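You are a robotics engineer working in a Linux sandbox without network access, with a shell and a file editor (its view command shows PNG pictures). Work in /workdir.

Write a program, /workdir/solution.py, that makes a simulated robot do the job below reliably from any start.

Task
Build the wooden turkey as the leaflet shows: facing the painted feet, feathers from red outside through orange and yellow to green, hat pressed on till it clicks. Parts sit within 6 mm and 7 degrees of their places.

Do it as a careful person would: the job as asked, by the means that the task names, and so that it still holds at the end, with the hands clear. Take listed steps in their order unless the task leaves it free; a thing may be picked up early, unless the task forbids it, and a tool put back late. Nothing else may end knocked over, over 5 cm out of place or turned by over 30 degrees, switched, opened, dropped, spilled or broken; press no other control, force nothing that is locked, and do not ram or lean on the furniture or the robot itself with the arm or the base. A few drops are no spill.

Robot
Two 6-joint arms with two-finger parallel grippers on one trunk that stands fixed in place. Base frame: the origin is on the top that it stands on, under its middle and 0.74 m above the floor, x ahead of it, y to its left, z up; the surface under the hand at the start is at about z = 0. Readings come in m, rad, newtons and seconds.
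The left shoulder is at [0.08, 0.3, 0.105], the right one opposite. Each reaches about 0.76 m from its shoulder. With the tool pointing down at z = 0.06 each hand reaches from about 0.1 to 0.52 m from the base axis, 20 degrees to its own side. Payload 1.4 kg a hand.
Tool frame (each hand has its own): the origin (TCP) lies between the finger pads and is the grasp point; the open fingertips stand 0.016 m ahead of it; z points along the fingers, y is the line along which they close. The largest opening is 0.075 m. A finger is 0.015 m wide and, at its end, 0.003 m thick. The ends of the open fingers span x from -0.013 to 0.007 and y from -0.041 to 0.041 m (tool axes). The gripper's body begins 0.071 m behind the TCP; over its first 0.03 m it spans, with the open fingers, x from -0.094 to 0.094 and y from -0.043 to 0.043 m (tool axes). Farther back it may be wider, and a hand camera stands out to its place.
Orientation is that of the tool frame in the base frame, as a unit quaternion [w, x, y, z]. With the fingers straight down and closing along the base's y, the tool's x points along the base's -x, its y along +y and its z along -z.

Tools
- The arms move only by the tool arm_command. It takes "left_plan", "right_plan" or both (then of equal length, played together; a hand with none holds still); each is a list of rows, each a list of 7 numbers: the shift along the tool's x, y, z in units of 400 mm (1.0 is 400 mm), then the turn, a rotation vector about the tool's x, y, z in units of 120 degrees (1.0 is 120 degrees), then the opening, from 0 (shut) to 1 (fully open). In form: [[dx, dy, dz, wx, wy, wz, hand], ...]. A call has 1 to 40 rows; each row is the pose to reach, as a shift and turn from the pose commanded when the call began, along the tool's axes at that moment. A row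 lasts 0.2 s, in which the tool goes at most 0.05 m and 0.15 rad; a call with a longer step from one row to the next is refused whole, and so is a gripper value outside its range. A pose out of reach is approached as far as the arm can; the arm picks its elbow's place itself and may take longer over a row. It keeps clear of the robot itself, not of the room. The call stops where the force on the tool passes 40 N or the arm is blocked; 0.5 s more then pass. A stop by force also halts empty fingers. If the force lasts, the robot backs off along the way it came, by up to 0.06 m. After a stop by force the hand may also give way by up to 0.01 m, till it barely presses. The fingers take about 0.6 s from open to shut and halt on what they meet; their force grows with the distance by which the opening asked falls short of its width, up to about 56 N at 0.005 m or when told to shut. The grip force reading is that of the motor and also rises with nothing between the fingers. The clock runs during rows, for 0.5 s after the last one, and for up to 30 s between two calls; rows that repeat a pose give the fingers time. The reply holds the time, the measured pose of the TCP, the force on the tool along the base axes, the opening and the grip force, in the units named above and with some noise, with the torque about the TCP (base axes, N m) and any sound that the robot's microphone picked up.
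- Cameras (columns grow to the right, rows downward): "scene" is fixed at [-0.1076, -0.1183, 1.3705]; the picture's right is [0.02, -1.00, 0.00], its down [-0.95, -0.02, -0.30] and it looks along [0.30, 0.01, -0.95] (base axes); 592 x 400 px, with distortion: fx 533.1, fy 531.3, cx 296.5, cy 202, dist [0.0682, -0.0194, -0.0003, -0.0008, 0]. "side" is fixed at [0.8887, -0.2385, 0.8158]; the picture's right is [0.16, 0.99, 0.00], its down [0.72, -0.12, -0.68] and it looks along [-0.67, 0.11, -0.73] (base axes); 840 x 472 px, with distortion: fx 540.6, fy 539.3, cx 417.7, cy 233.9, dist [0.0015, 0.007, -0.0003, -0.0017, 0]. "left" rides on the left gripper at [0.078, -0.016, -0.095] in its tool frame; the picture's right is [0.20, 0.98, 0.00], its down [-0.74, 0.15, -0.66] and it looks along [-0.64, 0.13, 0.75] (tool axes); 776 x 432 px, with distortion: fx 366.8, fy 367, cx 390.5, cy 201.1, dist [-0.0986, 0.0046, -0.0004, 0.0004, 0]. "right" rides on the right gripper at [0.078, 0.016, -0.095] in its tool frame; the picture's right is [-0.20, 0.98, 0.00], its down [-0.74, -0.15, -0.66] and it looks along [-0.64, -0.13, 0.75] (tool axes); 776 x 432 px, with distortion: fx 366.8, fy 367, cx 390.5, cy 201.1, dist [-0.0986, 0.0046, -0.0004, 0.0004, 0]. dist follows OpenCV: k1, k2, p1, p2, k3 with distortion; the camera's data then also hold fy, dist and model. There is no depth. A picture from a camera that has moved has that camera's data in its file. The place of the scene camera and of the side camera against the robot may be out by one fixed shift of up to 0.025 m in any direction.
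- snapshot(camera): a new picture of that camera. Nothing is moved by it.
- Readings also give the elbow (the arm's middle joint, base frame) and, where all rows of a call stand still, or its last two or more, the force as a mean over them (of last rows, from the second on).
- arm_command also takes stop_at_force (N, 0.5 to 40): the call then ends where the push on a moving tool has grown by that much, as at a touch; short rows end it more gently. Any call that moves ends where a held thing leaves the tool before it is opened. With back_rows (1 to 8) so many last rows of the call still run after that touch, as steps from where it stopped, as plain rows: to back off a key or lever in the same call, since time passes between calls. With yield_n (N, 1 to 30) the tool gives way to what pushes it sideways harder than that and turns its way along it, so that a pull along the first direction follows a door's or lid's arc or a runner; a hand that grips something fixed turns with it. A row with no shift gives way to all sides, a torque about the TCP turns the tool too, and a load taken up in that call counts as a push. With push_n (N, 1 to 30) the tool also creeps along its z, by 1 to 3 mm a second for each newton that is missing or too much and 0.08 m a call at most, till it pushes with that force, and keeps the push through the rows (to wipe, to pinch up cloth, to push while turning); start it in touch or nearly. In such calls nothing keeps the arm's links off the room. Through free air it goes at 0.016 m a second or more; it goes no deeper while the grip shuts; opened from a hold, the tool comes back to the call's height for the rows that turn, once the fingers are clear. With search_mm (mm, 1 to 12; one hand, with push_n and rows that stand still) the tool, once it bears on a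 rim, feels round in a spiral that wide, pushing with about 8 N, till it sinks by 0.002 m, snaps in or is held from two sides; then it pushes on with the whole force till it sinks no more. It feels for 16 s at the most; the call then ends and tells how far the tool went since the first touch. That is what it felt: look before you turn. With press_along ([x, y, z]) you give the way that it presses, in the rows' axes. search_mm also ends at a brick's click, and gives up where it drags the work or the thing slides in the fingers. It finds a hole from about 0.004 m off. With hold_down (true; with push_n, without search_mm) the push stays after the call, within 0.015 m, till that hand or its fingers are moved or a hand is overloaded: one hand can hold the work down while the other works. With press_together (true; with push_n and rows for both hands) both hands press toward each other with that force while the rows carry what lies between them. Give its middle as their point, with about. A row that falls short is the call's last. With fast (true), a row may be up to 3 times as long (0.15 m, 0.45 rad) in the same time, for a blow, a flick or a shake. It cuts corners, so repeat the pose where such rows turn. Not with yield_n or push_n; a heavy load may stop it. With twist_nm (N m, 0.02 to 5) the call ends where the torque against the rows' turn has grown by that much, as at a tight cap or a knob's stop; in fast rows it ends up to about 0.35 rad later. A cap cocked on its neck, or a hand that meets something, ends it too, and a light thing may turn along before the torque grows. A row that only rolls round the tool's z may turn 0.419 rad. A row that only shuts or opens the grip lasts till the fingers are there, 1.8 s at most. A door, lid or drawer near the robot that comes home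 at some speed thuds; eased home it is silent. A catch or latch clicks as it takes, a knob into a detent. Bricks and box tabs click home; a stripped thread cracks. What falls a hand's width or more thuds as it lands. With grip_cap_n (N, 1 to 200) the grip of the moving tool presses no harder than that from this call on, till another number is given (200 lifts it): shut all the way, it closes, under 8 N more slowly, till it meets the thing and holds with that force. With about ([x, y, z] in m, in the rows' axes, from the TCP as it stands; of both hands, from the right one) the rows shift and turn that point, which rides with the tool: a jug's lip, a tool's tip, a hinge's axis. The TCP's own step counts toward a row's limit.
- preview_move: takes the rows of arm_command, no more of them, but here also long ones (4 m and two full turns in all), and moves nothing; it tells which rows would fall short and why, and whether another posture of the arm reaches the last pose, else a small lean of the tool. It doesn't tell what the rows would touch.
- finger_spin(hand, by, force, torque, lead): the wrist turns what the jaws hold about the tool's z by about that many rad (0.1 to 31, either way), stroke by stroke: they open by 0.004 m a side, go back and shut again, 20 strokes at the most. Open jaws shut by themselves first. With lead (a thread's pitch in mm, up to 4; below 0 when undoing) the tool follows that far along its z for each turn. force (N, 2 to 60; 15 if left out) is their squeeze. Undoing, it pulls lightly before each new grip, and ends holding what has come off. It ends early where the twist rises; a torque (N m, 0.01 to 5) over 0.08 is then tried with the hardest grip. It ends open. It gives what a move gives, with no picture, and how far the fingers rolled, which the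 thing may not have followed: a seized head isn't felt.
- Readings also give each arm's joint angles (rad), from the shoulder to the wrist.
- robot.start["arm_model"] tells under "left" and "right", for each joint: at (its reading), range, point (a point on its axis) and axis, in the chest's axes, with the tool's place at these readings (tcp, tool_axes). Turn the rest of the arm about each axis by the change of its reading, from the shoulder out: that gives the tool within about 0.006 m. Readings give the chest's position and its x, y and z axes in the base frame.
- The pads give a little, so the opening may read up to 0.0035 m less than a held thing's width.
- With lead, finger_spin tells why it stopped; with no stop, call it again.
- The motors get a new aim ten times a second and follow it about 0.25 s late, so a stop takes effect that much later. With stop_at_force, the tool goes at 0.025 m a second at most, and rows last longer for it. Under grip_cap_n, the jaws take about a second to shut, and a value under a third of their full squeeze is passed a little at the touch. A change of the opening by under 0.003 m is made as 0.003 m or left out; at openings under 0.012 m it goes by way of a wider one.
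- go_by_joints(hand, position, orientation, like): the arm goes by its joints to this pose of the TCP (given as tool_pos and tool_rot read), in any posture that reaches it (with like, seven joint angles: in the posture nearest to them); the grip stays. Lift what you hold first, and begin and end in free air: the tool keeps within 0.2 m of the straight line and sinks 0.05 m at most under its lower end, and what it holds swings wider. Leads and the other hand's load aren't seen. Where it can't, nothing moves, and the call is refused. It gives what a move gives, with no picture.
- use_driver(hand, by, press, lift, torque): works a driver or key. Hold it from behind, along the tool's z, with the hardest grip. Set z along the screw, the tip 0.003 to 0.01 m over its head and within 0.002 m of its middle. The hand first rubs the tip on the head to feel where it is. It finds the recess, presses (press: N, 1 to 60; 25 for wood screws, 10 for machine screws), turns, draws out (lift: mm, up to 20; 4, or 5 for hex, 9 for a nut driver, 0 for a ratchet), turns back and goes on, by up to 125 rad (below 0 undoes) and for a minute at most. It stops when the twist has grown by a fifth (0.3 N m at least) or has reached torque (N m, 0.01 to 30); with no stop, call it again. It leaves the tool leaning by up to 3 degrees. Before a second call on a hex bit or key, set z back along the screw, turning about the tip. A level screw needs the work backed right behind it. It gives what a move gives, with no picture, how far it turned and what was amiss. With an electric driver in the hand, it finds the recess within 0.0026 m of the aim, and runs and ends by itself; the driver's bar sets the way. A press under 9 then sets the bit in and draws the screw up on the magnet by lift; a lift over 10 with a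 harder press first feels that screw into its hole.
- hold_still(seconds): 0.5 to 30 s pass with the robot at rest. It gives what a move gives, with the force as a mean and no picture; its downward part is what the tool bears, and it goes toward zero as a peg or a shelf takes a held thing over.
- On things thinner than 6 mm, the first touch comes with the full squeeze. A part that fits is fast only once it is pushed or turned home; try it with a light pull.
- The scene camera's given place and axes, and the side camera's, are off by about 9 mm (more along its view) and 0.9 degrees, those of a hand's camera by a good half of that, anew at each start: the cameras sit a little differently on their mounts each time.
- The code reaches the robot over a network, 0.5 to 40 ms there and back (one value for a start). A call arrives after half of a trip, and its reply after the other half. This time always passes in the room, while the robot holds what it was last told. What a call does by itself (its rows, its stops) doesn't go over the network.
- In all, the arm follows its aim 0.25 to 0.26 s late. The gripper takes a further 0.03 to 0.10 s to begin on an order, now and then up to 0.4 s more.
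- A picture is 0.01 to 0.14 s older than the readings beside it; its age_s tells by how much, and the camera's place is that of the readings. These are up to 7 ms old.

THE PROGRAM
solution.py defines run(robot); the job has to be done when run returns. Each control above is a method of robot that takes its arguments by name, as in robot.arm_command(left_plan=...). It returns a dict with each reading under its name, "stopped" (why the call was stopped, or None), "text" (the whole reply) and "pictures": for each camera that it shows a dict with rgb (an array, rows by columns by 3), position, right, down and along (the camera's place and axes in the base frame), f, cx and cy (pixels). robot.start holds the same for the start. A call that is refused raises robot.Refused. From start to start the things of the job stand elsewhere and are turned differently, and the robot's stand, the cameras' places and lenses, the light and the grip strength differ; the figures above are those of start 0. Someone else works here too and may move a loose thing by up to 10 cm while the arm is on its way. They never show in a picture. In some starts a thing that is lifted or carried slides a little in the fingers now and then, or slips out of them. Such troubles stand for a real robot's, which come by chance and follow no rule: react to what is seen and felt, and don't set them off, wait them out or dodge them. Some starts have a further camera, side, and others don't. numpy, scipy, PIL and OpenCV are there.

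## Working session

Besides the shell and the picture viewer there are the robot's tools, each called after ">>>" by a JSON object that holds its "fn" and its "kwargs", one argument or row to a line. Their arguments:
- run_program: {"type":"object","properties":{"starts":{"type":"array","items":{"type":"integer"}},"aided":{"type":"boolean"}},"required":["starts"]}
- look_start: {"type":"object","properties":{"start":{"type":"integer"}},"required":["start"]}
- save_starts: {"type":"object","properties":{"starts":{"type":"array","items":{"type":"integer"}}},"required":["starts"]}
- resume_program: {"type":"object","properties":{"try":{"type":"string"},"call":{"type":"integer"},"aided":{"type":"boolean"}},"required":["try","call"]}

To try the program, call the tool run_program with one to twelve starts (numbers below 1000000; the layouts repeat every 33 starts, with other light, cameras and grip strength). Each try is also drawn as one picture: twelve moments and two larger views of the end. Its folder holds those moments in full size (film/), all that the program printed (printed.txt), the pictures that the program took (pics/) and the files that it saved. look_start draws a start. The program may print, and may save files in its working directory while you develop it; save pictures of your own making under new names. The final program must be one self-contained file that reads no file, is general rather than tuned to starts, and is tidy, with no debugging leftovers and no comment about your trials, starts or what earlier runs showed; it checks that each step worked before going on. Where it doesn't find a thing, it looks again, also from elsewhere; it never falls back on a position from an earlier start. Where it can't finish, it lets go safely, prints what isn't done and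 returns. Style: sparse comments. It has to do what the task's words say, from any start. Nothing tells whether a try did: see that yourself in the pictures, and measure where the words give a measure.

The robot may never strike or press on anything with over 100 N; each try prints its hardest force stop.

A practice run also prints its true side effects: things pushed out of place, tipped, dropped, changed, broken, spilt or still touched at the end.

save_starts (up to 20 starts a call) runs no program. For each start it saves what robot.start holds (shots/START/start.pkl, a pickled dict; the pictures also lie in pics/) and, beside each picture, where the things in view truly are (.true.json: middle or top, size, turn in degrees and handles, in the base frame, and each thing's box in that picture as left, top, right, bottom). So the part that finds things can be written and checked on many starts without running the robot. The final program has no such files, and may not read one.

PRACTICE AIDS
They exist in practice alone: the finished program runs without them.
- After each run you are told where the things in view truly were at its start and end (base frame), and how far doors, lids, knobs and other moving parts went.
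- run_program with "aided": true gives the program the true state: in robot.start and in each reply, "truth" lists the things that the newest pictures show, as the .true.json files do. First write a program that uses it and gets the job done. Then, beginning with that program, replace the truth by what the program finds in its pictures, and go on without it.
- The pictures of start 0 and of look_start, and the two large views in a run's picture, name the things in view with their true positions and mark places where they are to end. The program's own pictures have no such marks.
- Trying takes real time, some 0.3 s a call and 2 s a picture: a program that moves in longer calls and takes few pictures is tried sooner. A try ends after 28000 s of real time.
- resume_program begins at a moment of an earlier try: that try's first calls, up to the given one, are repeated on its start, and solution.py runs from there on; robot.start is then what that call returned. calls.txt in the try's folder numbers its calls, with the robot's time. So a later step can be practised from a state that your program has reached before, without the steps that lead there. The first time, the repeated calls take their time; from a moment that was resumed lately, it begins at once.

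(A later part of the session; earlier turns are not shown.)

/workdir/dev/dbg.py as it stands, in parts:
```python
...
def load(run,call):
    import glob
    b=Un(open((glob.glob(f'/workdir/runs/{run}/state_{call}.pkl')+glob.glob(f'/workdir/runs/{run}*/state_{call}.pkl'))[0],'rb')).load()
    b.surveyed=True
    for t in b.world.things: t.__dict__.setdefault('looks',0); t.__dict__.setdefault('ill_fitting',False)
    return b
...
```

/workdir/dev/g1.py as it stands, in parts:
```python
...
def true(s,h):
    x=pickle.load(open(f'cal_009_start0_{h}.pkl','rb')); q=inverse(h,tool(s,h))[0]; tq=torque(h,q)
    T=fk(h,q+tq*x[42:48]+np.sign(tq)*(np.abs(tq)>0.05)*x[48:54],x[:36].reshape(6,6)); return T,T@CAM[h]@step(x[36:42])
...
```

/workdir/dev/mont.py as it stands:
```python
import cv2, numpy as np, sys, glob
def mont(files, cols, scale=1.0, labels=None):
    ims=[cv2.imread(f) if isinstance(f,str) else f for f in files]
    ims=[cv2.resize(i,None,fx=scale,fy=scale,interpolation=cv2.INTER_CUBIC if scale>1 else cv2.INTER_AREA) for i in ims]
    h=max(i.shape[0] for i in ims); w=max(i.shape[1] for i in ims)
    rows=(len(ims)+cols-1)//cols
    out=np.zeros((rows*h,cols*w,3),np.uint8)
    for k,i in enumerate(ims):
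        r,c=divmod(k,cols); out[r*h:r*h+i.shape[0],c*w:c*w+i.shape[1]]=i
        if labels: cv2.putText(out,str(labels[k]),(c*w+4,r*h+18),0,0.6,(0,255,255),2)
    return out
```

>>> {"fn": "run_program", "kwargs": {
  "starts": [33,34,35,36,37,38,39,41]
}}

```text
start 33: the program ran to its end; ended at 301 s after 132 calls; force stops 0; side effects: none; picture: runs/037_start33/film.png
truly, at the start (base frame, m): turkey stand middle [0.328, -0.109, 0.013], turned 173.0 degrees; tail block middle [0.464, -0.456, 0.069], turned -95.0 degrees; turkey body middle [0.202, -0.429, 0.053], turned 127.0 degrees; turkey wing middle [0.316, -0.429, 0.032], turned 85.0 degrees; turkey wing middle [0.306, -0.537, 0.032], turned -95.0 degrees; turkey head middle [0.15, -0.488, 0.009], turned 29.0 degrees; red feather middle [0.235, 0.199, 0.076], turned -117.0 degrees; orange feather middle [0.351, 0.231, 0.076], turned -117.0 degrees; yellow feather middle [0.279, 0.086, 0.076], turned -117.0 degrees; green feather middle [0.253, 0.244, 0.076], turned -117.0 degrees; yellow feather middle [0.327, 0.183, 0.076], turned -117.0 degrees; orange feather middle [0.21, 0.151, 0.076], turned -117.0 degrees; red feather middle [0.303, 0.134, 0.076], turned -117.0 degrees; turkey hat middle [0.17, -0.149, 0.015], turned 123.0 degrees; feather holder middle [0.272, 0.18, 0.011], turned -117.0 degrees; parts holder middle [0.386, -0.49, 0.013], turned -95.0 degrees
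truly, at the end (base frame, m): turkey stand middle [0.328, -0.109, 0.013], turned 173.0 degrees; tail block middle [0.322, -0.153, 0.069], turned -8.0 degrees; turkey body middle [0.202, -0.429, 0.053], turned 127.0 degrees; turkey wing middle [0.316, -0.429, 0.032], turned 85.0 degrees; turkey wing middle [0.306, -0.537, 0.032], turned -95.0 degrees; turkey head middle [0.15, -0.488, 0.009], turned 29.0 degrees; red feather middle [0.235, 0.199, 0.076], turned -117.0 degrees; orange feather middle [0.351, 0.231, 0.076], turned -117.0 degrees; yellow feather middle [0.279, 0.086, 0.076], turned -117.0 degrees; green feather middle [0.253, 0.244, 0.076], turned -117.0 degrees; yellow feather middle [0.327, 0.183, 0.076], turned -117.0 degrees; orange feather middle [0.21, 0.151, 0.076], turned -117.0 degrees; red feather middle [0.303, 0.134, 0.076], turned -117.0 degrees; turkey hat middle [0.17, -0.149, 0.015], turned 123.0 degrees; feather holder middle [0.272, 0.18, 0.011], turned -117.0 degrees; parts holder middle [0.386, -0.49, 0.013], turned -95.0 degrees
body: no way is found to set in the body
body: no way is found to set in the body
body: no way is found to set in the body
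body: no way is found to set in the body
body: no way is found to set in the body
body: no way is found to set in the body
body: no way is found to set in the body
body: no way is found to set in the body
body: no way is found to set in the body
body: no way is found to set in the body
body: no way is found to set in the body
Not done: body, wing, wing, head, hat, red, red, orange, orange, yellow, yellow, green, the hat's click

start 34: the program ran to its end; ended at 1189 s after 1043 calls; force stops 0; side effects: none; picture: runs/037_start34/film.png
truly, at the start (base frame, m): turkey stand middle [0.401, -0.164, 0.013], turned -68.0 degrees; tail block middle [0.513, -0.422, 0.069], turned -92.0 degrees; turkey body middle [0.181, -0.414, 0.053], turned -77.0 degrees; turkey wing middle [0.364, -0.404, 0.032], turned 88.0 degrees; turkey wing middle [0.361, -0.513, 0.032], turned -92.0 degrees; turkey head middle [0.199, -0.618, 0.009], turned 40.0 degrees; red feather middle [0.239, 0.088, 0.076], turned -76.0 degrees; orange feather middle [0.307, 0.188, 0.076], turned -76.0 degrees; yellow feather middle [0.345, 0.031, 0.076], turned -76.0 degrees; green feather middle [0.226, 0.141, 0.076], turned -76.0 degrees; yellow feather middle [0.32, 0.136, 0.076], turned -76.0 degrees; orange feather middle [0.251, 0.036, 0.076], turned -76.0 degrees; red feather middle [0.332, 0.084, 0.076], turned -76.0 degrees; turkey hat middle [0.155, -0.222, 0.015], turned -73.0 degrees; parts holder middle [0.437, -0.46, 0.013], turned -92.0 degrees; feather holder middle [0.28, 0.098, 0.011], turned -76.0 degrees
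truly, at the end (base frame, m): turkey stand middle [0.401, -0.164, 0.013], turned -68.0 degrees; tail block middle [0.443, -0.147, 0.069], turned -68.0 degrees; turkey body middle [0.387, -0.169, 0.065], turned 111.0 degrees; turkey wing middle [0.365, -0.113, 0.079], turned 111.0 degrees; turkey wing middle [0.409, -0.226, 0.079], turned -69.0 degrees; turkey head middle [0.383, -0.171, 0.148], turned -69.0 degrees; red feather middle [0.41, -0.066, 0.137], turned 112.0 degrees; orange feather middle [0.468, -0.206, 0.158], turned 112.0 degrees; yellow feather middle [0.428, -0.116, 0.172], turned -68.0 degrees; green feather middle [0.443, -0.147, 0.177], turned -69.0 degrees; yellow feather middle [0.455, -0.18, 0.172], turned -68.0 degrees; orange feather middle [0.42, -0.088, 0.158], turned -68.0 degrees; red feather middle [0.476, -0.229, 0.137], turned -68.0 degrees; turkey hat middle [0.387, -0.169, 0.205], turned 3.0 degrees; feather holder middle [0.28, 0.099, 0.011], turned -76.0 degrees; parts holder middle [0.437, -0.46, 0.013], turned -92.0 degrees
body: the body has slipped out of the fingers
body: the body is not found
hat: the hat has slipped out of the fingers
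orange: the orange has slipped out of the fingers
yellow: the yellow has slipped out of the fingers
The turkey is built.

start 35: the program ran to its end; ended at 985 s after 894 calls; force stops 0; side effects: none; picture: runs/037_start35/film.png
truly, at the start (base frame, m): turkey stand middle [0.367, -0.119, 0.013], turned 2.0 degrees; tail block middle [0.445, -0.331, 0.069], turned -90.0 degrees; turkey body middle [0.21, -0.353, 0.053], turned 57.0 degrees; turkey wing middle [0.295, -0.316, 0.032], turned 90.0 degrees; turkey wing middle [0.295, -0.425, 0.032], turned -90.0 degrees; turkey head middle [0.247, -0.545, 0.009], turned -109.0 degrees; red feather middle [0.346, 0.281, 0.076], turned -97.0 degrees; orange feather middle [0.446, 0.35, 0.076], turned -97.0 degrees; yellow feather middle [0.426, 0.189, 0.076], turned -97.0 degrees; green feather middle [0.353, 0.334, 0.076], turned -97.0 degrees; yellow feather middle [0.439, 0.296, 0.076], turned -97.0 degrees; orange feather middle [0.34, 0.227, 0.076], turned -97.0 degrees; red feather middle [0.435, 0.242, 0.076], turned -97.0 degrees; turkey hat middle [0.288, 0.04, 0.015], turned -156.0 degrees; feather holder middle [0.388, 0.275, 0.011], turned -97.0 degrees; parts holder middle [0.37, -0.37, 0.013], turned -90.0 degrees
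truly, at the end (base frame, m): turkey stand middle [0.367, -0.119, 0.013], turned 2.0 degrees; tail block middle [0.366, -0.074, 0.069], turned 2.0 degrees; turkey body middle [0.367, -0.134, 0.065], turned 2.0 degrees; turkey wing middle [0.307, -0.136, 0.079], turned -178.0 degrees; turkey wing middle [0.428, -0.133, 0.079], turned 2.0 degrees; turkey head middle [0.367, -0.139, 0.148], turned 2.0 degrees; red feather middle [0.454, -0.071, 0.137], turned -178.0 degrees; orange feather middle [0.429, -0.071, 0.158], turned -178.0 degrees; yellow feather middle [0.4, -0.072, 0.172], turned -178.0 degrees; green feather middle [0.366, -0.074, 0.177], turned -178.0 degrees; yellow feather middle [0.331, -0.073, 0.172], turned -178.0 degrees; orange feather middle [0.302, -0.075, 0.158], turned -178.0 degrees; red feather middle [0.278, -0.076, 0.137], turned -178.0 degrees; turkey hat middle [0.367, -0.134, 0.205], turned 159.0 degrees; parts holder middle [0.37, -0.37, 0.013], turned -90.0 degrees; feather holder middle [0.389, 0.275, 0.011], turned -97.0 degrees
yellow: the yellow has slipped out of the fingers
green: the green has slipped out of the fingers
The turkey is built.

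start 36: the program ran to its end; ended at 921 s after 838 calls; force stops 0; side effects: none; picture: runs/037_start36/film.png
truly, at the start (base frame, m): turkey stand middle [0.241, -0.159, 0.013], turned -87.0 degrees; tail block middle [0.494, -0.496, 0.069], turned -91.0 degrees; turkey body middle [0.255, -0.371, 0.053], turned 13.0 degrees; turkey wing middle [0.344, -0.48, 0.032], turned 89.0 degrees; turkey wing middle [0.343, -0.589, 0.032], turned -91.0 degrees; turkey head middle [0.108, -0.463, 0.009], turned 7.0 degrees; red feather middle [0.324, 0.114, 0.076], turned -102.0 degrees; orange feather middle [0.429, 0.174, 0.076], turned -102.0 degrees; yellow feather middle [0.396, 0.016, 0.076], turned -102.0 degrees; green feather middle [0.336, 0.167, 0.076], turned -102.0 degrees; yellow feather middle [0.418, 0.122, 0.076], turned -102.0 degrees; orange feather middle [0.313, 0.061, 0.076], turned -102.0 degrees; red feather middle [0.407, 0.069, 0.076], turned -102.0 degrees; turkey hat middle [0.407, -0.095, 0.015], turned -127.0 degrees; feather holder middle [0.366, 0.105, 0.011], turned -102.0 degrees; parts holder middle [0.418, -0.535, 0.013], turned -91.0 degrees
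truly, at the end (base frame, m): turkey stand middle [0.241, -0.159, 0.013], turned -87.0 degrees; tail block middle [0.286, -0.157, 0.069], turned 93.0 degrees; turkey body middle [0.226, -0.16, 0.065], turned 92.0 degrees; turkey wing middle [0.223, -0.099, 0.079], turned 92.0 degrees; turkey wing middle [0.229, -0.22, 0.079], turned -88.0 degrees; turkey head middle [0.221, -0.16, 0.148], turned -87.0 degrees; red feather middle [0.29, -0.245, 0.137], turned -87.0 degrees; orange feather middle [0.28, -0.094, 0.158], turned -87.0 degrees; yellow feather middle [0.287, -0.192, 0.172], turned -87.0 degrees; green feather middle [0.286, -0.157, 0.177], turned 92.0 degrees; yellow feather middle [0.282, -0.123, 0.172], turned -87.0 degrees; orange feather middle [0.288, -0.221, 0.158], turned -87.0 degrees; red feather middle [0.282, -0.069, 0.137], turned -87.0 degrees; turkey hat middle [0.226, -0.159, 0.205], turned -168.0 degrees; feather holder middle [0.366, 0.105, 0.011], turned -102.0 degrees; parts holder middle [0.418, -0.535, 0.013], turned -91.0 degrees
red: the red has slipped out of the fingers
orange: the orange has slipped out of the fingers
green: the green has slipped out of the fingers
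The turkey is built.

start 37: the program ran to its end; ended at 619 s after 326 calls; force stops 0; side effects: none; picture: runs/037_start37/film.png
truly, at the start (base frame, m): turkey stand middle [0.354, -0.206, 0.013], turned -15.0 degrees; tail block middle [0.459, -0.477, 0.069], turned -106.0 degrees; turkey body middle [0.181, -0.473, 0.018], turned -111.0 degrees; turkey wing middle [0.318, -0.422, 0.032], turned 74.0 degrees; turkey wing middle [0.289, -0.527, 0.032], turned -106.0 degrees; turkey head middle [0.361, -0.333, 0.013], turned 38.0 degrees; red feather middle [0.221, 0.167, 0.076], turned -106.0 degrees; orange feather middle [0.329, 0.221, 0.076], turned -106.0 degrees; yellow feather middle [0.286, 0.065, 0.076], turned -106.0 degrees; green feather middle [0.235, 0.219, 0.076], turned -106.0 degrees; yellow feather middle [0.315, 0.169, 0.076], turned -106.0 degrees; orange feather middle [0.207, 0.115, 0.076], turned -106.0 degrees; red feather middle [0.301, 0.117, 0.076], turned -106.0 degrees; turkey hat middle [0.462, -0.061, 0.015], turned -97.0 degrees; feather holder middle [0.262, 0.155, 0.011], turned -106.0 degrees; parts holder middle [0.376, -0.495, 0.013], turned -106.0 degrees
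truly, at the end (base frame, m): turkey stand middle [0.354, -0.206, 0.013], turned -15.0 degrees; tail block middle [0.366, -0.161, 0.069], turned -15.0 degrees; turkey body middle [0.346, -0.22, 0.081], turned -112.0 degrees; turkey wing middle [0.319, -0.422, 0.032], turned 74.0 degrees; turkey wing middle [0.289, -0.527, 0.032], turned -106.0 degrees; turkey head middle [0.361, -0.333, 0.013], turned 38.0 degrees; red feather middle [0.221, 0.167, 0.076], turned -106.0 degrees; orange feather middle [0.329, 0.221, 0.076], turned -106.0 degrees; yellow feather middle [0.286, 0.065, 0.076], turned -106.0 degrees; green feather middle [0.235, 0.219, 0.076], turned -106.0 degrees; yellow feather middle [0.315, 0.169, 0.076], turned -106.0 degrees; orange feather middle [0.207, 0.115, 0.076], turned -106.0 degrees; red feather middle [0.301, 0.117, 0.076], turned -106.0 degrees; turkey hat middle [0.462, -0.061, 0.015], turned -97.0 degrees; feather holder middle [0.262, 0.155, 0.011], turned -106.0 degrees; parts holder middle [0.376, -0.495, 0.013], turned -106.0 degrees
body: the body has slipped out of the fingers
body: the body is not found
body: the body is not found
body: the body is not found
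Not done: body, wing, wing, head, hat, red, red, orange, orange, yellow, yellow, green, the hat's click

start 38: the program ran to its end; ended at 1258 s after 1058 calls; force stops 0; side effects: none; picture: runs/037_start38/film.png
truly, at the start (base frame, m): turkey stand middle [0.34, -0.224, 0.013], turned -177.0 degrees; tail block middle [0.37, -0.498, 0.069], turned -87.0 degrees; turkey body middle [0.103, -0.573, 0.053], turned 29.0 degrees; turkey wing middle [0.219, -0.491, 0.032], turned 93.0 degrees; turkey wing middle [0.225, -0.6, 0.032], turned -87.0 degrees; turkey head middle [0.284, -0.366, 0.009], turned 124.0 degrees; red feather middle [0.184, 0.093, 0.076], turned -91.0 degrees; orange feather middle [0.275, 0.173, 0.076], turned -91.0 degrees; yellow feather middle [0.273, 0.011, 0.076], turned -91.0 degrees; green feather middle [0.184, 0.147, 0.076], turned -91.0 degrees; yellow feather middle [0.274, 0.119, 0.076], turned -91.0 degrees; orange feather middle [0.183, 0.039, 0.076], turned -91.0 degrees; red feather middle [0.273, 0.065, 0.076], turned -91.0 degrees; turkey hat middle [0.161, -0.184, 0.015], turned -105.0 degrees; turkey leaflet middle [0.576, -0.16, 0.133], turned -91.0 degrees; feather holder middle [0.226, 0.092, 0.011], turned -91.0 degrees
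truly, at the end (base frame, m): turkey stand middle [0.34, -0.224, 0.013], turned -177.0 degrees; tail block middle [0.342, -0.269, 0.069], turned 3.0 degrees; turkey body middle [0.339, -0.209, 0.065], turned -178.0 degrees; turkey wing middle [0.279, -0.211, 0.079], turned -178.0 degrees; turkey wing middle [0.4, -0.207, 0.079], turned 2.0 degrees; turkey head middle [0.339, -0.204, 0.148], turned -178.0 degrees; red feather middle [0.254, -0.272, 0.137], turned 3.0 degrees; orange feather middle [0.278, -0.272, 0.158], turned 3.0 degrees; yellow feather middle [0.377, -0.267, 0.172], turned -177.0 degrees; green feather middle [0.342, -0.267, 0.177], turned -178.0 degrees; yellow feather middle [0.307, -0.271, 0.172], turned -177.0 degrees; orange feather middle [0.408, -0.264, 0.16], turned -177.0 degrees; red feather middle [0.43, -0.267, 0.137], turned -177.0 degrees; turkey hat middle [0.339, -0.209, 0.205], turned -92.0 degrees; feather holder middle [0.226, 0.093, 0.011], turned -91.0 degrees; parts holder middle [0.296, -0.542, 0.013], turned -87.0 degrees
body: the body has slipped out of the fingers
orange: the orange is not as it was thought to be
yellow: the yellow has slipped out of the fingers
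yellow: the right arm cannot follow the way planned
yellow: no free way for the right arm
orange: the right arm was stopped: stopped in row 11 (right hand): the held thing left the tool; the commanded pose is now the measured one
The turkey is built.

start 39: the program ran to its end; ended at 1481 s after 1220 calls; force stops 0; side effects: none; picture: runs/037_start39/film.png
truly, at the start (base frame, m): turkey stand middle [0.359, -0.16, 0.013], turned 128.0 degrees; tail block middle [0.317, -0.441, 0.069], turned -76.0 degrees; turkey body middle [0.287, -0.658, 0.053], turned 91.0 degrees; turkey wing middle [0.168, -0.463, 0.032], turned 104.0 degrees; turkey wing middle [0.194, -0.569, 0.032], turned -76.0 degrees; turkey head middle [0.4, -0.576, 0.01], turned 12.0 degrees; red feather middle [0.248, 0.103, 0.076], turned -74.0 degrees; orange feather middle [0.312, 0.206, 0.076], turned -74.0 degrees; yellow feather middle [0.357, 0.05, 0.076], turned -74.0 degrees; green feather middle [0.233, 0.155, 0.076], turned -74.0 degrees; yellow feather middle [0.327, 0.154, 0.076], turned -74.0 degrees; orange feather middle [0.263, 0.051, 0.076], turned -74.0 degrees; red feather middle [0.342, 0.102, 0.076], turned -74.0 degrees; turkey hat middle [0.17, -0.24, 0.015], turned 124.0 degrees; feather holder middle [0.289, 0.114, 0.011], turned -74.0 degrees; parts holder middle [0.254, -0.498, 0.013], turned -76.0 degrees
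truly, at the end (base frame, m): turkey stand middle [0.359, -0.16, 0.013], turned 128.0 degrees; tail block middle [0.324, -0.187, 0.069], turned -52.0 degrees; turkey body middle [0.371, -0.15, 0.065], turned -52.0 degrees; turkey wing middle [0.334, -0.103, 0.079], turned 128.0 degrees; turkey wing middle [0.408, -0.198, 0.079], turned -52.0 degrees; turkey head middle [0.374, -0.147, 0.148], turned 128.0 degrees; red feather middle [0.377, -0.257, 0.137], turned -52.0 degrees; orange feather middle [0.284, -0.137, 0.158], turned -52.0 degrees; yellow feather middle [0.303, -0.16, 0.172], turned 128.0 degrees; green feather middle [0.322, -0.189, 0.177], turned -52.0 degrees; yellow feather middle [0.345, -0.215, 0.172], turned -52.0 degrees; orange feather middle [0.362, -0.239, 0.158], turned -52.0 degrees; red feather middle [0.267, -0.119, 0.137], turned -52.0 degrees; turkey hat middle [0.371, -0.15, 0.205], turned 124.0 degrees; parts holder middle [0.254, -0.498, 0.013], turned -76.0 degrees; feather holder middle [0.289, 0.115, 0.011], turned -74.0 degrees
tail: the tail or its place has shifted
wing: the wing has slipped out of the fingers
body: the right arm is held up
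body: the left arm is held up
body: the right arm is held up
head: the head or its place has shifted
hat: the hat has slipped out of the fingers
orange: the orange has slipped out of the fingers
yellow: the yellow has slipped out of the fingers
The turkey is built.

start 41: the program ran to its end; ended at 3161 s after 1987 calls; force stops 0; side effects: none; picture: runs/037_start41/film.png
truly, at the start (base frame, m): turkey stand middle [0.351, -0.091, 0.013], turned -38.0 degrees; tail block middle [0.426, -0.36, 0.069], turned -87.0 degrees; turkey body middle [0.378, -0.591, 0.053], turned -87.0 degrees; turkey wing middle [0.275, -0.354, 0.032], turned 93.0 degrees; turkey wing middle [0.281, -0.462, 0.032], turned -87.0 degrees; turkey head middle [0.606, -0.458, 0.009], turned -171.0 degrees; red feather middle [0.37, 0.209, 0.076], turned -87.0 degrees; orange feather middle [0.456, 0.295, 0.076], turned -87.0 degrees; yellow feather middle [0.464, 0.133, 0.076], turned -87.0 degrees; green feather middle [0.367, 0.263, 0.076], turned -87.0 degrees; yellow feather middle [0.461, 0.237, 0.076], turned -87.0 degrees; orange feather middle [0.373, 0.155, 0.076], turned -87.0 degrees; red feather middle [0.461, 0.187, 0.076], turned -87.0 degrees; turkey hat middle [0.244, 0.173, 0.015], turned -83.0 degrees; feather holder middle [0.412, 0.211, 0.011], turned -87.0 degrees; parts holder middle [0.353, -0.404, 0.013], turned -87.0 degrees
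truly, at the end (base frame, m): turkey stand middle [0.352, -0.092, 0.013], turned -38.0 degrees; tail block middle [0.38, -0.056, 0.069], turned -38.0 degrees; turkey body middle [0.343, -0.103, 0.065], turned -39.0 degrees; turkey wing middle [0.403, -0.141, 0.051], turned 147.0 degrees; turkey wing middle [0.39, -0.141, 0.079], turned -39.0 degrees; turkey head middle [0.34, -0.107, 0.148], turned -38.0 degrees; red feather middle [0.31, -0.003, 0.137], turned 142.0 degrees; orange feather middle [0.43, -0.095, 0.158], turned -38.0 degrees; yellow feather middle [0.353, -0.034, 0.172], turned -38.0 degrees; green feather middle [0.382, -0.058, 0.177], turned -38.0 degrees; yellow feather middle [0.407, -0.078, 0.172], turned -38.0 degrees; orange feather middle [0.33, -0.016, 0.158], turned 142.0 degrees; red feather middle [0.449, -0.11, 0.137], turned 142.0 degrees; turkey hat middle [0.343, -0.104, 0.205], turned -152.0 degrees; parts holder middle [0.353, -0.404, 0.013], turned -87.0 degrees; feather holder middle [0.412, 0.211, 0.011], turned -87.0 degrees
wing: the wing has slipped out of the fingers
wing: the wing does not sit in the fingers as it should
wing: the wing does not go in
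body: the body does not go in
wing: the wing is not found
wing: the wing is not found
wing: the wing is not found
head: the head has slipped out of the fingers
hat: the hat has slipped out of the fingers
orange: the orange has slipped out of the fingers
The turkey is built.
```

```bash
cd /workdir; W=170 dev/L 037_start33 | grep -v "fingers [lr]" | grep -v "confirm call [0-9]* \[\]" | sed -n '/step 1 body/,$p' | head -14; ls runs/037_start33/*.pkl | xargs -n1 basename | head -30 | tr '\n' ' '; grep "pick.*body" runs/028_start0/log.txt | head -2; grep -h "hand_over.*body\|seat.*body" runs/028_start0/log.txt | head -4
```

```text
=== step 1 body call 66 t=93.6 real 122
 > confirm call 66 ['body']
 > confirm call 68 ['body']
 > confirm call 68 ['body']
 > confirm call 68 ['body']
 > confirm call 68 ['body', 'stand']
  look 71 right  [7 seen]
!!! MISHAP call 73 no way is found to set in the body
 > recover call 73 [('wing', 0, False)]
 > overview call 73 
  look 74 scene  [12 seen]
  look 75 side  [13 seen]
=== step 1 body call 75 t=116.9 real 150
 > confirm call 75 ['body']
rec.pkl state_100.pkl state_100r.pkl state_107.pkl state_107r.pkl state_117.pkl state_117r.pkl state_122.pkl state_122r.pkl state_127.pkl state_127r.pkl state_132.pkl state_132r.pkl state_22.pkl state_66.pkl state_73r.pkl state_75.pkl state_80r.pkl state_82.pkl state_87.pkl state_87r.pkl state_92.pkl state_92r.pkl state_97.pkl state_97r.pkl  > pick call 56 body [ 218.6 -441.2   52.8] right at [-10.4   0.   80.6] z[  3.   0. -10.] w36 open66 cost0.3 
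 > seat call 71 body right at [-10.2  -0.1  80.9] z[  2.  -0. -10.] w36 open66 cost0.8
```

```bash
cd /workdir; W=170 dev/L 037_start33 | grep -v "fingers [lr]" | sed -n '1,/step 0/p' | head -30; grep "FOUND" runs/037_start33/log.txt | head; python3 dev/k9.py 037_start33 75 body | head -5; ls runs/037_start33/v00[0-2]*; dev/M 037_start33 2 0.55 7 8 11 14 71 74
```

```text
037_start33
 > overview call 6 
  look 7 scene  [12 seen]
  look 8 side wing?(83/83,12,s0,x0)(83/83,12,s0,x0)(83/83,12,s1,x0) [12 seen]
  look 11 left  [8 seen]
  look 14 left  [4 seen]
  look 19 right  [2 seen]
  look 22 right  [4 seen]
survey done; missing ['wing']
=== step 0 tail call 22 t=41.1 real 70
  FOUND wing in side at [ 307.2 -431.5   31.9] z [-0.  0.  1.] in rack was None
body [ 193.3 -432.    52.9] parent None
[[ 61.  79.  -0.]
 [-79.  61.  -0.]
 [ -0.   0. 100.]]
low -0.060288044657687626
runs/037_start33/v0007_scene.jpg
runs/037_start33/v0008_side.jpg
runs/037_start33/v0011_left.jpg
runs/037_start33/v0014_left.jpg
runs/037_start33/v0019_right.jpg
runs/037_start33/v0022_right.jpg
runs/037_start33/v0029_right.jpg
```

```bash
cd /workdir; python3 dev/k9.py 037_start33 75 body | tail -7; dev/M 037_start33 2 0.55 7 8 19 22 71 74
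```

```text
left 0 1 0 []
left 0 7 0 []
left 0.002 7 0 []
right 0 1 0 []
right 0 7 0 []
right 0.002 7 0 []
None 0.49761486053466797
```

View /tmp/m.jpg

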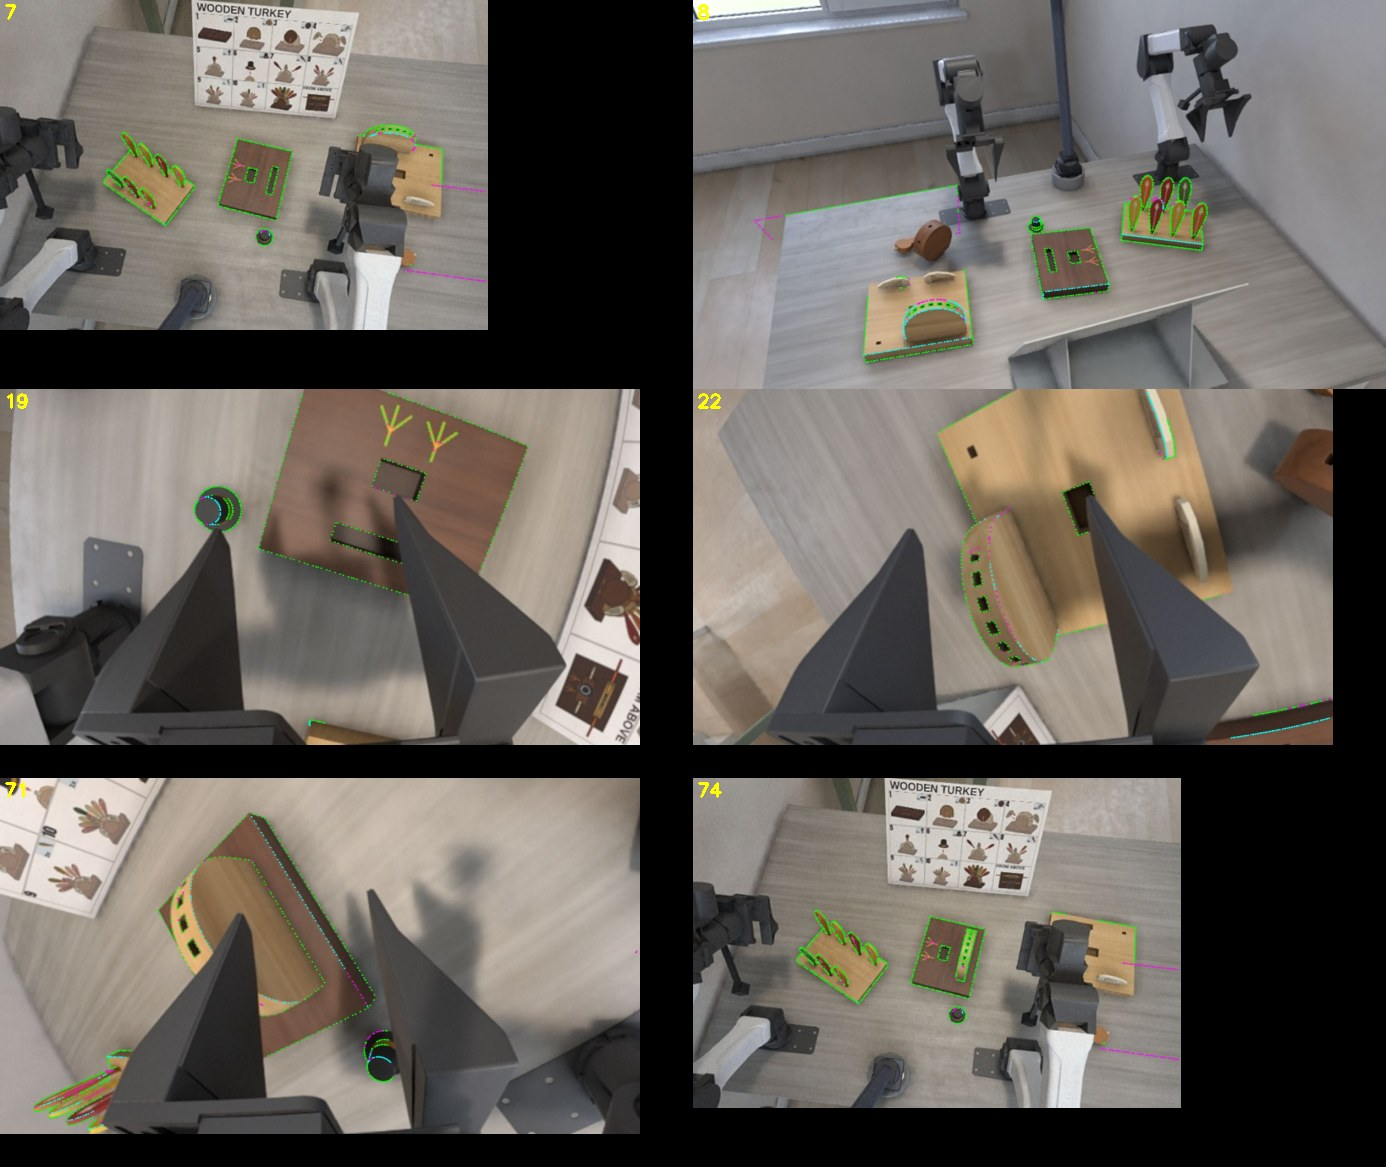

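```bash
cd /workdir; sed -n '/def compare/,$p' dev/dv.py | cut -c1-200; python3 - <<'EOF'
import json,glob
out=[]
for d in sorted(glob.glob('shots/*'),key=lambda s:int(s.split('/')[1])):
    for f in sorted(glob.glob(d+'/pics/*.true.json')):
        j=json.load(open(f)); j=j if isinstance(j,list) else j.get('things',j)
        L=[t for t in j if 'leaflet' in t.get('name','')]
        if L: out.append(f"{d.split('/')[1]}:{[round(x,2) for x in L[0]['middle'][:2]]}{[v for k,v in L[0].items() if 'turn' in k]}"); break
print(' '.join(out))
EOF
```

```text
def compare(world,truth):
    """errors of the found things after a rigid plane alignment"""
    pairs=[]
    for t in world.things:
        c=[u for u in truth if tname(u)==t.name]
        if t.found and c:
            u=min(c,key=lambda u:np.linalg.norm(t.middle()-u['centre']))
            if np.linalg.norm(t.middle()-u['centre'])<0.07 or len(c)==len(world.named(t.name)): pairs.append((t,u))
    A=np.array([t.middle()[:2] for t,u in pairs]); B=np.array([u['centre'][:2] for t,u in pairs]); k=np.linalg.norm(A-B-np.median(A-B,0),axis=1)<0.02
    a,b=A[k]-A[k].mean(0),B[k]-B[k].mean(0); th=math.atan2((a[:,0]*b[:,1]-a[:,1]*b[:,0]).sum(),(a*b).sum())
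    W=pose([*B[k].mean(0),0],rot(Z*th))@pose([*-A[k].mean(0),0]); out={}
    for t,u in pairs:
        T=W@t.pose(); yaw=math.degrees(math.atan2(T[1,0],T[0,0])); per=360/len(t.kind.turns)
        out[t]=((apply(T,t.shape.middle)-u['centre'])*1000,(yaw-u['yaw']+per/2)%per-per/2 if t.name!='hat' else 0,math.degrees(math.acos(min(1,T[2,2])))-u['tilt'])
    return out,WTraceback (most recent call last):
  File "<stdin>", line 7, in <module>
KeyError: 'middle'
```

>>> {"fn": "save_starts", "kwargs": {
  "starts": [33,34,35,36,37,38,39,41,42,43,44,45,46,47,48,49,50,51,53,54]
}}

```text
shots/33: start.pkl, pics/000_scene.true.json, pics/000_right.true.json, pics/000_left.true.json, pics/000_side.true.json
shots/34: start.pkl, pics/000_scene.true.json, pics/000_right.true.json, pics/000_left.true.json, pics/000_side.true.json
shots/35: start.pkl, pics/000_scene.true.json, pics/000_right.true.json, pics/000_left.true.json, pics/000_side.true.json
shots/36: start.pkl, pics/000_scene.true.json, pics/000_right.true.json, pics/000_left.true.json, pics/000_side.true.json
shots/37: start.pkl, pics/000_scene.true.json, pics/000_right.true.json, pics/000_left.true.json, pics/000_side.true.json
shots/38: start.pkl, pics/000_scene.true.json, pics/000_right.true.json, pics/000_left.true.json, pics/000_side.true.json
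shots/39: start.pkl, pics/000_scene.true.json, pics/000_right.true.json, pics/000_left.true.json, pics/000_side.true.json
shots/41: start.pkl, pics/000_scene.true.json, pics/000_right.true.json, pics/000_left.true.json, pics/000_side.true.json
shots/42: start.pkl, pics/000_scene.true.json, pics/000_right.true.json, pics/000_left.true.json, pics/000_side.true.json
shots/43: start.pkl, pics/000_scene.true.json, pics/000_right.true.json, pics/000_left.true.json, pics/000_side.true.json
shots/44: start.pkl, pics/000_scene.true.json, pics/000_right.true.json, pics/000_left.true.json, pics/000_side.true.json
shots/45: start.pkl, pics/000_scene.true.json, pics/000_right.true.json, pics/000_left.true.json, pics/000_side.true.json
shots/46: start.pkl, pics/000_scene.true.json, pics/000_right.true.json, pics/000_left.true.json, pics/000_side.true.json
shots/47: start.pkl, pics/000_scene.true.json, pics/000_right.true.json, pics/000_left.true.json, pics/000_side.true.json
shots/48: start.pkl, pics/000_scene.true.json, pics/000_right.true.json, pics/000_left.true.json, pics/000_side.true.json
shots/49: start.pkl, pics/000_scene.true.json, pics/000_right.true.json, pics/000_left.true.json, pics/000_side.true.json
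shots/50: start.pkl, pics/000_scene.true.json, pics/000_right.true.json, pics/000_left.true.json, pics/000_side.true.json
shots/51: start.pkl, pics/000_scene.true.json, pics/000_right.true.json, pics/000_left.true.json, pics/000_side.true.json
shots/53: start.pkl, pics/000_scene.true.json, pics/000_right.true.json, pics/000_left.true.json, pics/000_side.true.json
start 54: the simulator could not run this start; take another
```

```bash
cd /workdir; ls; wc -l src/*.py; cat solution.py; ls dev; cat dev/stub
```

```text
dev
log.txt
pics
runs
shots
solution.py
src
start0
   205 src/a_base.py
   168 src/b_shapes.py
   229 src/c_kit.py
   294 src/d_vision.py
   357 src/e_world.py
   161 src/f_find.py
   158 src/g_space.py
   324 src/h_plan.py
   228 src/i_pilot.py
    76 src/j_seek.py
   412 src/k_job.py
  2612 total
import os,sys; os.environ['OMP_NUM_THREADS']=os.environ['OPENBLAS_NUM_THREADS']='1'; sys.path.insert(0,'/workdir/dev')
from dbg import *
cv2.setNumThreads(1)
def run(robot): whole(robot,drop=0.3)
005_start16.png
005_start4.png
F.pkl
G.pkl
L
M
M.pkl
P.pkl
S
__pycache__
a.png
b.png
ba.py
c.png
cal_009_start0_left.pkl
cal_009_start0_right.pkl
cal_009_start5_left.pkl
cal_009_start5_right.pkl
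cams.pkl
cams2.pkl
col.pkl
col.py
col2.py
d.png
dbg.py
dv.py
ed.py
ex.py
f1.py
fit.py
g1.py
g2.py
j1.py
j2.py
j3.py
j4.py
j5.py
j6.py
j7.py
k0.py
k1.py
k10.py
k2.py
k3.py
k4.py
k5.py
k6.py
k7.py
k8.py
k9.py
m0.png
m1.png
m2.png
mont.py
o1.txt
o2.txt
o_00516_0.png
o_00516_1.png
o_00516_10.png
o_00516_11.png
o_00516_12.png
o_00516_13.png
o_00516_14.png
o_00516_15.png
o_00516_16.png
o_00516_17.png
o_00516_18.png
o_00516_19.png
o_00516_2.png
o_00516_20.png
o_00516_21.png
o_00516_22.png
o_00516_23.png
o_00516_24.png
o_00516_25.png
o_00516_26.png
o_00516_27.png
o_00516_3.png
o_00516_4.png
o_00516_5.png
o_00516_6.png
o_00516_7.png
o_00516_8.png
o_00516_9.png
o_0054_0.png
o_0054_1.png
o_0054_2.png
o_0054_3.png
o_0054_4.png
o_0054_5.png
o_0054_6.png
o_0054_7.png
o_0054_8.png
o_0054_9.png
o_00716_11.png
o_00716_12.png
o_00716_13.png
o_00716_14.png
o_00716_15.png
o_00716_17.png
o_00716_19.png
o_00716_20.png
o_00716_21.png
o_00716_22.png
o_00716_23.png
o_00716_5.png
o_00716_6.png
o_00716_7.png
o_00716_9.png
old_kit.py
p1.py
p2.py
p3.py
p4.py
p5.py
pkit.py
q1.py
r1.py
r2.py
s1.py
sim.py
slides.py
stub
t1.py
t2.py
t3.py
t4.py
t5.py
t6.py
topview.py
tr.py
tr_.py
w1.py
#!/bin/bash
# stub "args"
cat > /workdir/solution.py <<EOF
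import os,sys; os.environ['OMP_NUM_THREADS']=os.environ['OPENBLAS_NUM_THREADS']='1'; sys.path.insert(0,'/workdir/dev')
from dbg import *
cv2.setNumThreads(1)
def run(robot): whole(robot${1:+,$1})
EOF
```

```bash
cd /workdir; cat src/f_find.py
```

```text
from e_world import *

# ---------------------------------------------------------------- finding things anywhere

AREA = ((-0.1, 0.85), (-0.9, 0.9))
BOARD = 0.025
WITH_SHEEN = {"body": ("stand",), "head": ("body", "stand")}


class Finder:
    """Looks in one view for things whose place is not known; if thorough, also for parts that have fallen on others."""

    def __init__(self, world, view, thorough=True):
        self.world, self.view, self.thorough = world, view, thorough
        self.camera = world.cameras[view.name]

    def hidden(self, paints):
        """Mask of the pixels that show the robot, or known things of these paints."""
        view = self.view
        grid = np.stack(np.meshgrid(np.arange(1, view.width, 4), np.arange(1, view.height, 4)), -1)
        seen = cast(view.ray(grid.reshape(-1, 2)), self.world.scene(view.name))[1].reshape(grid.shape[:2])
        robot = np.isin(seen, [PAINTS.index("grey"), PAINTS.index("black")]).astype(np.uint8)
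        mask = np.isin(seen, paints) | (cv2.dilate(robot, np.ones((3, 3), np.uint8)) > 0)
        return np.kron(mask, np.ones((4, 4), bool))[:view.height, :view.width]

    def on_tops(self, kind, rests):
        """Poses in these rests, on the table or on a board, where the picture has a patch of the kind's colour and shape."""
        view, C = self.view, self.camera.pose()
        cell = max(0.002, kind.shape.radius / 28)
        paints = [kind.paint] + [PAINTS.index(p) for p in WITH_SHEEN.get(PAINTS[kind.paint], ()) if self.thorough]
        evidence = np.where(self.hidden(paints), 0, np.max([view.layer(p) for p in paints], 0) - 0.3).astype(np.float32)
        origin, size = np.array([AREA[0][0], AREA[1][0]]), int(kind.shape.radius / cell)
        xy = np.stack(np.meshgrid(np.arange(*AREA[0], cell), np.arange(*AREA[1], cell)), -1).astype(np.float32)
        out, pad = [], 3 * size
        for rest, raised in itertools.product(rests, (False, True) if kind.grasps and self.thorough else (False,)):
            level = apply(rest, kind.shape.middle)[2] + raised * BOARD
            P = apply(inv(C), np.dstack([xy, np.full(xy.shape[:2], level)]))
            px = view.pixel(P).astype(np.float32)
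            top = cv2.remap(evidence, px, None, cv2.INTER_LINEAR) * (P[..., 2] > 0.05) * (np.abs(P[..., :2]).max(-1) < 1.3 * P[..., 2])
            soft = cv2.GaussianBlur(np.maximum(top, 0), (0, 0), 0.3 * kind.shape.radius / cell)
            peaks = np.argwhere((soft == cv2.dilate(soft, np.ones((size, size), np.uint8))) & (soft > 0.03))
            top = np.pad(top.astype(np.float32), pad)
            for row, col in peaks[np.argsort(-soft[tuple(peaks.T)])[:5]]:
                spot = origin + np.array([col, row]) * cell
                boards = [t for t in self.world.things[:3] if t.found and t.shape.distance(apply(inv(t.pose()), [[*spot, 0.01]])) < 0.02]
                if raised and not boards:
                    continue
                for yaw in np.arange(0, 2 * math.pi / self.symmetry(kind, rest), rad(12)):
                    T = pose([*spot, boards[0].shape.corners[:, 2].max() if raised else 0], rot(Z * yaw)) @ rest
                    if kind is KINDS["leaflet"] and T[:2, 1] @ unit(spot) < 0.3:
                        continue
                    stamp = self.stamp(kind.shape, T, level, spot, cell, 2 * size)
                    scores = cv2.matchTemplate(top[row:row + 2 * pad + 1, col:col + 2 * pad + 1], stamp, cv2.TM_CCORR)
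                    _, score, _, where = cv2.minMaxLoc(scores)
                    out.append((score * (1.4 if rest[2, 2] > 0.99 else 1), shifted(T, [*((np.array(where) - size) * cell), 0]), None))
        return out

    @staticmethod
    def symmetry(kind, rest):
        return len(kind.turns) if rest[2, 2] > 0.99 else 1

    def stamp(self, shape, T, level, spot, cell, half):
        """The shape's shadow from the camera on a level plane: weights that reward it filled and its surround empty."""
        eye, mask = self.camera.pose()[:3, 3], np.zeros((2 * half + 1,) * 2, np.uint8)
        for solid in shape.solids:
            if solid.paint == shape.solids[0].paint:
                P = apply(T, solid.corners) - eye
                flat = (eye + P * ((level - eye[2]) / np.minimum(P[:, 2:], -0.01)))[:, :2]
                cv2.fillConvexPoly(mask, cv2.convexHull(np.rint(((flat - spot) / cell + half) * 8).astype(np.int32)), 1, shift=3)
        ring = cv2.dilate(mask, np.ones((7, 7), np.uint8)) - mask
        return (mask / max(mask.sum(), 1) - 0.7 * ring / max(ring.sum(), 1)).astype(np.float32)

    def in_holders(self, thing):
        """Poses in the holders' free sockets, by how well the picture's colour fits there."""
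        out, C = [], inv(self.camera.pose())
        scene = self.world.scene(self.view.name)
        for holder in self.world.known():
            for name, socket in SOCKETS.get(holder.name, ()):
                for T in (holder.pose() @ t @ socket for t in holder.kind.turns):
                    if name != ("feather" if thing.name in FEATHERS else thing.name) or self.taken(thing, T, holder):
                        continue
                    P = apply(C @ T, (thing.shape.probes[thing.shape.probes[:, 2] > 0.005] - thing.shape.middle) * 0.8 + thing.shape.middle)
                    px = self.view.pixel(P)
                    shown = (P[:, 2] > 0.03) & self.view.inside(px)
                    shown[shown] = cast(P[shown] / P[shown, 2:], scene)[0] > P[shown, 2]
                    if shown.mean() > 0.4:
                        out.append((self.view.read(self.view.layer(thing.kind.paint), px[shown]).mean() - 0.1, T, holder))
        return out

    def taken(self, thing, T, holder=None):
        """Would the thing at T cut into another one?"""
        points = apply(T, np.vstack([thing.shape.middle, 0.65 * thing.shape.corners + 0.35 * thing.shape.middle]))
        return any(t.shape.distance(apply(inv(t.pose()), points)).min() < -0.001 for t in self.world.known() if t not in (holder, thing))

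    def guesses(self, thing, leaning):
        """The likeliest poses, each with a score and the holder that it stands in. Leaning ones are lifted onto what they meet."""
        out, rests = [], self.leanings(thing.kind) if leaning else thing.kind.rests
        for score, T, holder in sorted(self.in_holders(thing) + self.on_tops(thing.kind, rests), key=lambda g: -g[0]):
            if score < 0.15 or len(out) == (10 if self.thorough else 5):
                break
            nearer = unit((self.camera.pose() - T)[:3, 3])
            lifted = (shifted(T, nearer * d) for d in np.arange(4 if leaning and not holder else 1) * 0.01)
            T = next((U for U in lifted if not self.taken(thing, U, holder)), None)
            if T is not None and not any(d < 0.015 and a < 0.4 for d, a in (gap(T, g[1]) for g in out)):
                out.append((score, T, holder))
        return out

    def leanings(self, kind):
        """Some poses in which a fallen part might lean on something."""
        rng, rests = self.world.rng, [rest[:3, :3] for rest in kind.rests if rest[2, 2] < 0.99]
        return [lying(kind.shape, rot(X * a) @ rot(Z * rng.uniform(0, 7)) @ rests[k % len(rests)])
                for k, a in enumerate(np.linspace(0, 1, 14) ** 1.3)]

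    def suppose(self, thing, T, holder, leaning, mm, degrees):
        """Believe that the thing is about at T."""
        if holder:
            return thing.stand_in(holder, inv(holder.pose()) @ T)
        cov = thing.level_spread(T, mm, degrees, 15 * leaning)
        cov[:3, :3] += leaning * np.outer(*[0.015 * unit((inv(T) @ self.camera.pose())[:3, 3] - thing.shape.middle)] * 2)
        thing.reset(None, T, cov)

    def shaken(self, thing, tries):
        """The best try so far, turned this way and that, if it is anywhere near fitting."""
        merit, _, fit, *_ = max(tries, key=lambda t: t[0], default=(0, False, None))
        about = pose(thing.shape.middle)
        return [(0.6, self.camera.pose() @ fit.pose @ about @ pose(R=rot(0.5 * unit(w))) @ inv(about), None)
                for w in self.world.rng.normal(size=(12, 3)) if merit > 0.7]

    def find(self, thing, least=0.65):
        """Search the view for a thing. Where it is not found, what was believed of it stays."""
        world, kind, tries = self.world, thing.kind, []
        before, saved = thing.pose(), (thing.found, thing.parent, thing.local, thing.socket, world.belief.P.copy())
        for stage in range(4 if self.thorough and kind.grasps and self.view.name in HANDS else 1):
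            if any(valid and fit.support > (0.85 if stage == 1 else 0.95) for _, valid, fit, *_ in tries):
                break
            thing.found, leaning = False, stage > 0
            guesses = self.guesses(thing, leaning) if stage < 2 else self.shaken(thing, tries)
            thing.found = True
            for score, T, holder in guesses:
                T = T if holder else min((T @ t for t in kind.turns), key=lambda U: gap(U, before)[1])
                self.suppose(thing, T, holder, leaning, 4 + 40 * thing.shape.radius, 7)
                fit = world.fit(self.view, thing)
                if fit.size:
                    valid = (fit.good(0.8 if leaning else least) and fit.painted > least - 0.15
                             and not self.taken(thing, self.camera.pose() @ fit.pose, holder))
                    tries.append(((fit.support + fit.painted + score) / 2 + 0.1 * bool(holder) - 0.05 * leaning, valid, fit, T, holder, leaning))
        _, valid, fit, *place = max(tries, key=lambda t: (t[1], t[0]), default=(0, False, None))
        if not valid:
            thing.found, thing.parent, thing.local, thing.socket, world.belief.P = saved
            return False
        self.suppose(thing, *place, 60, 20)
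        world.take_in(self.camera, thing, fit, spread(0.3, 0.3))
        thing.misses = 0
        thing.forget_looks()
        return True

    def find_missing(self):
        absent = set()
        for thing in self.world.things:
            if not thing.found and thing.name not in absent and not self.find(thing):
                absent.add(thing.name)
```

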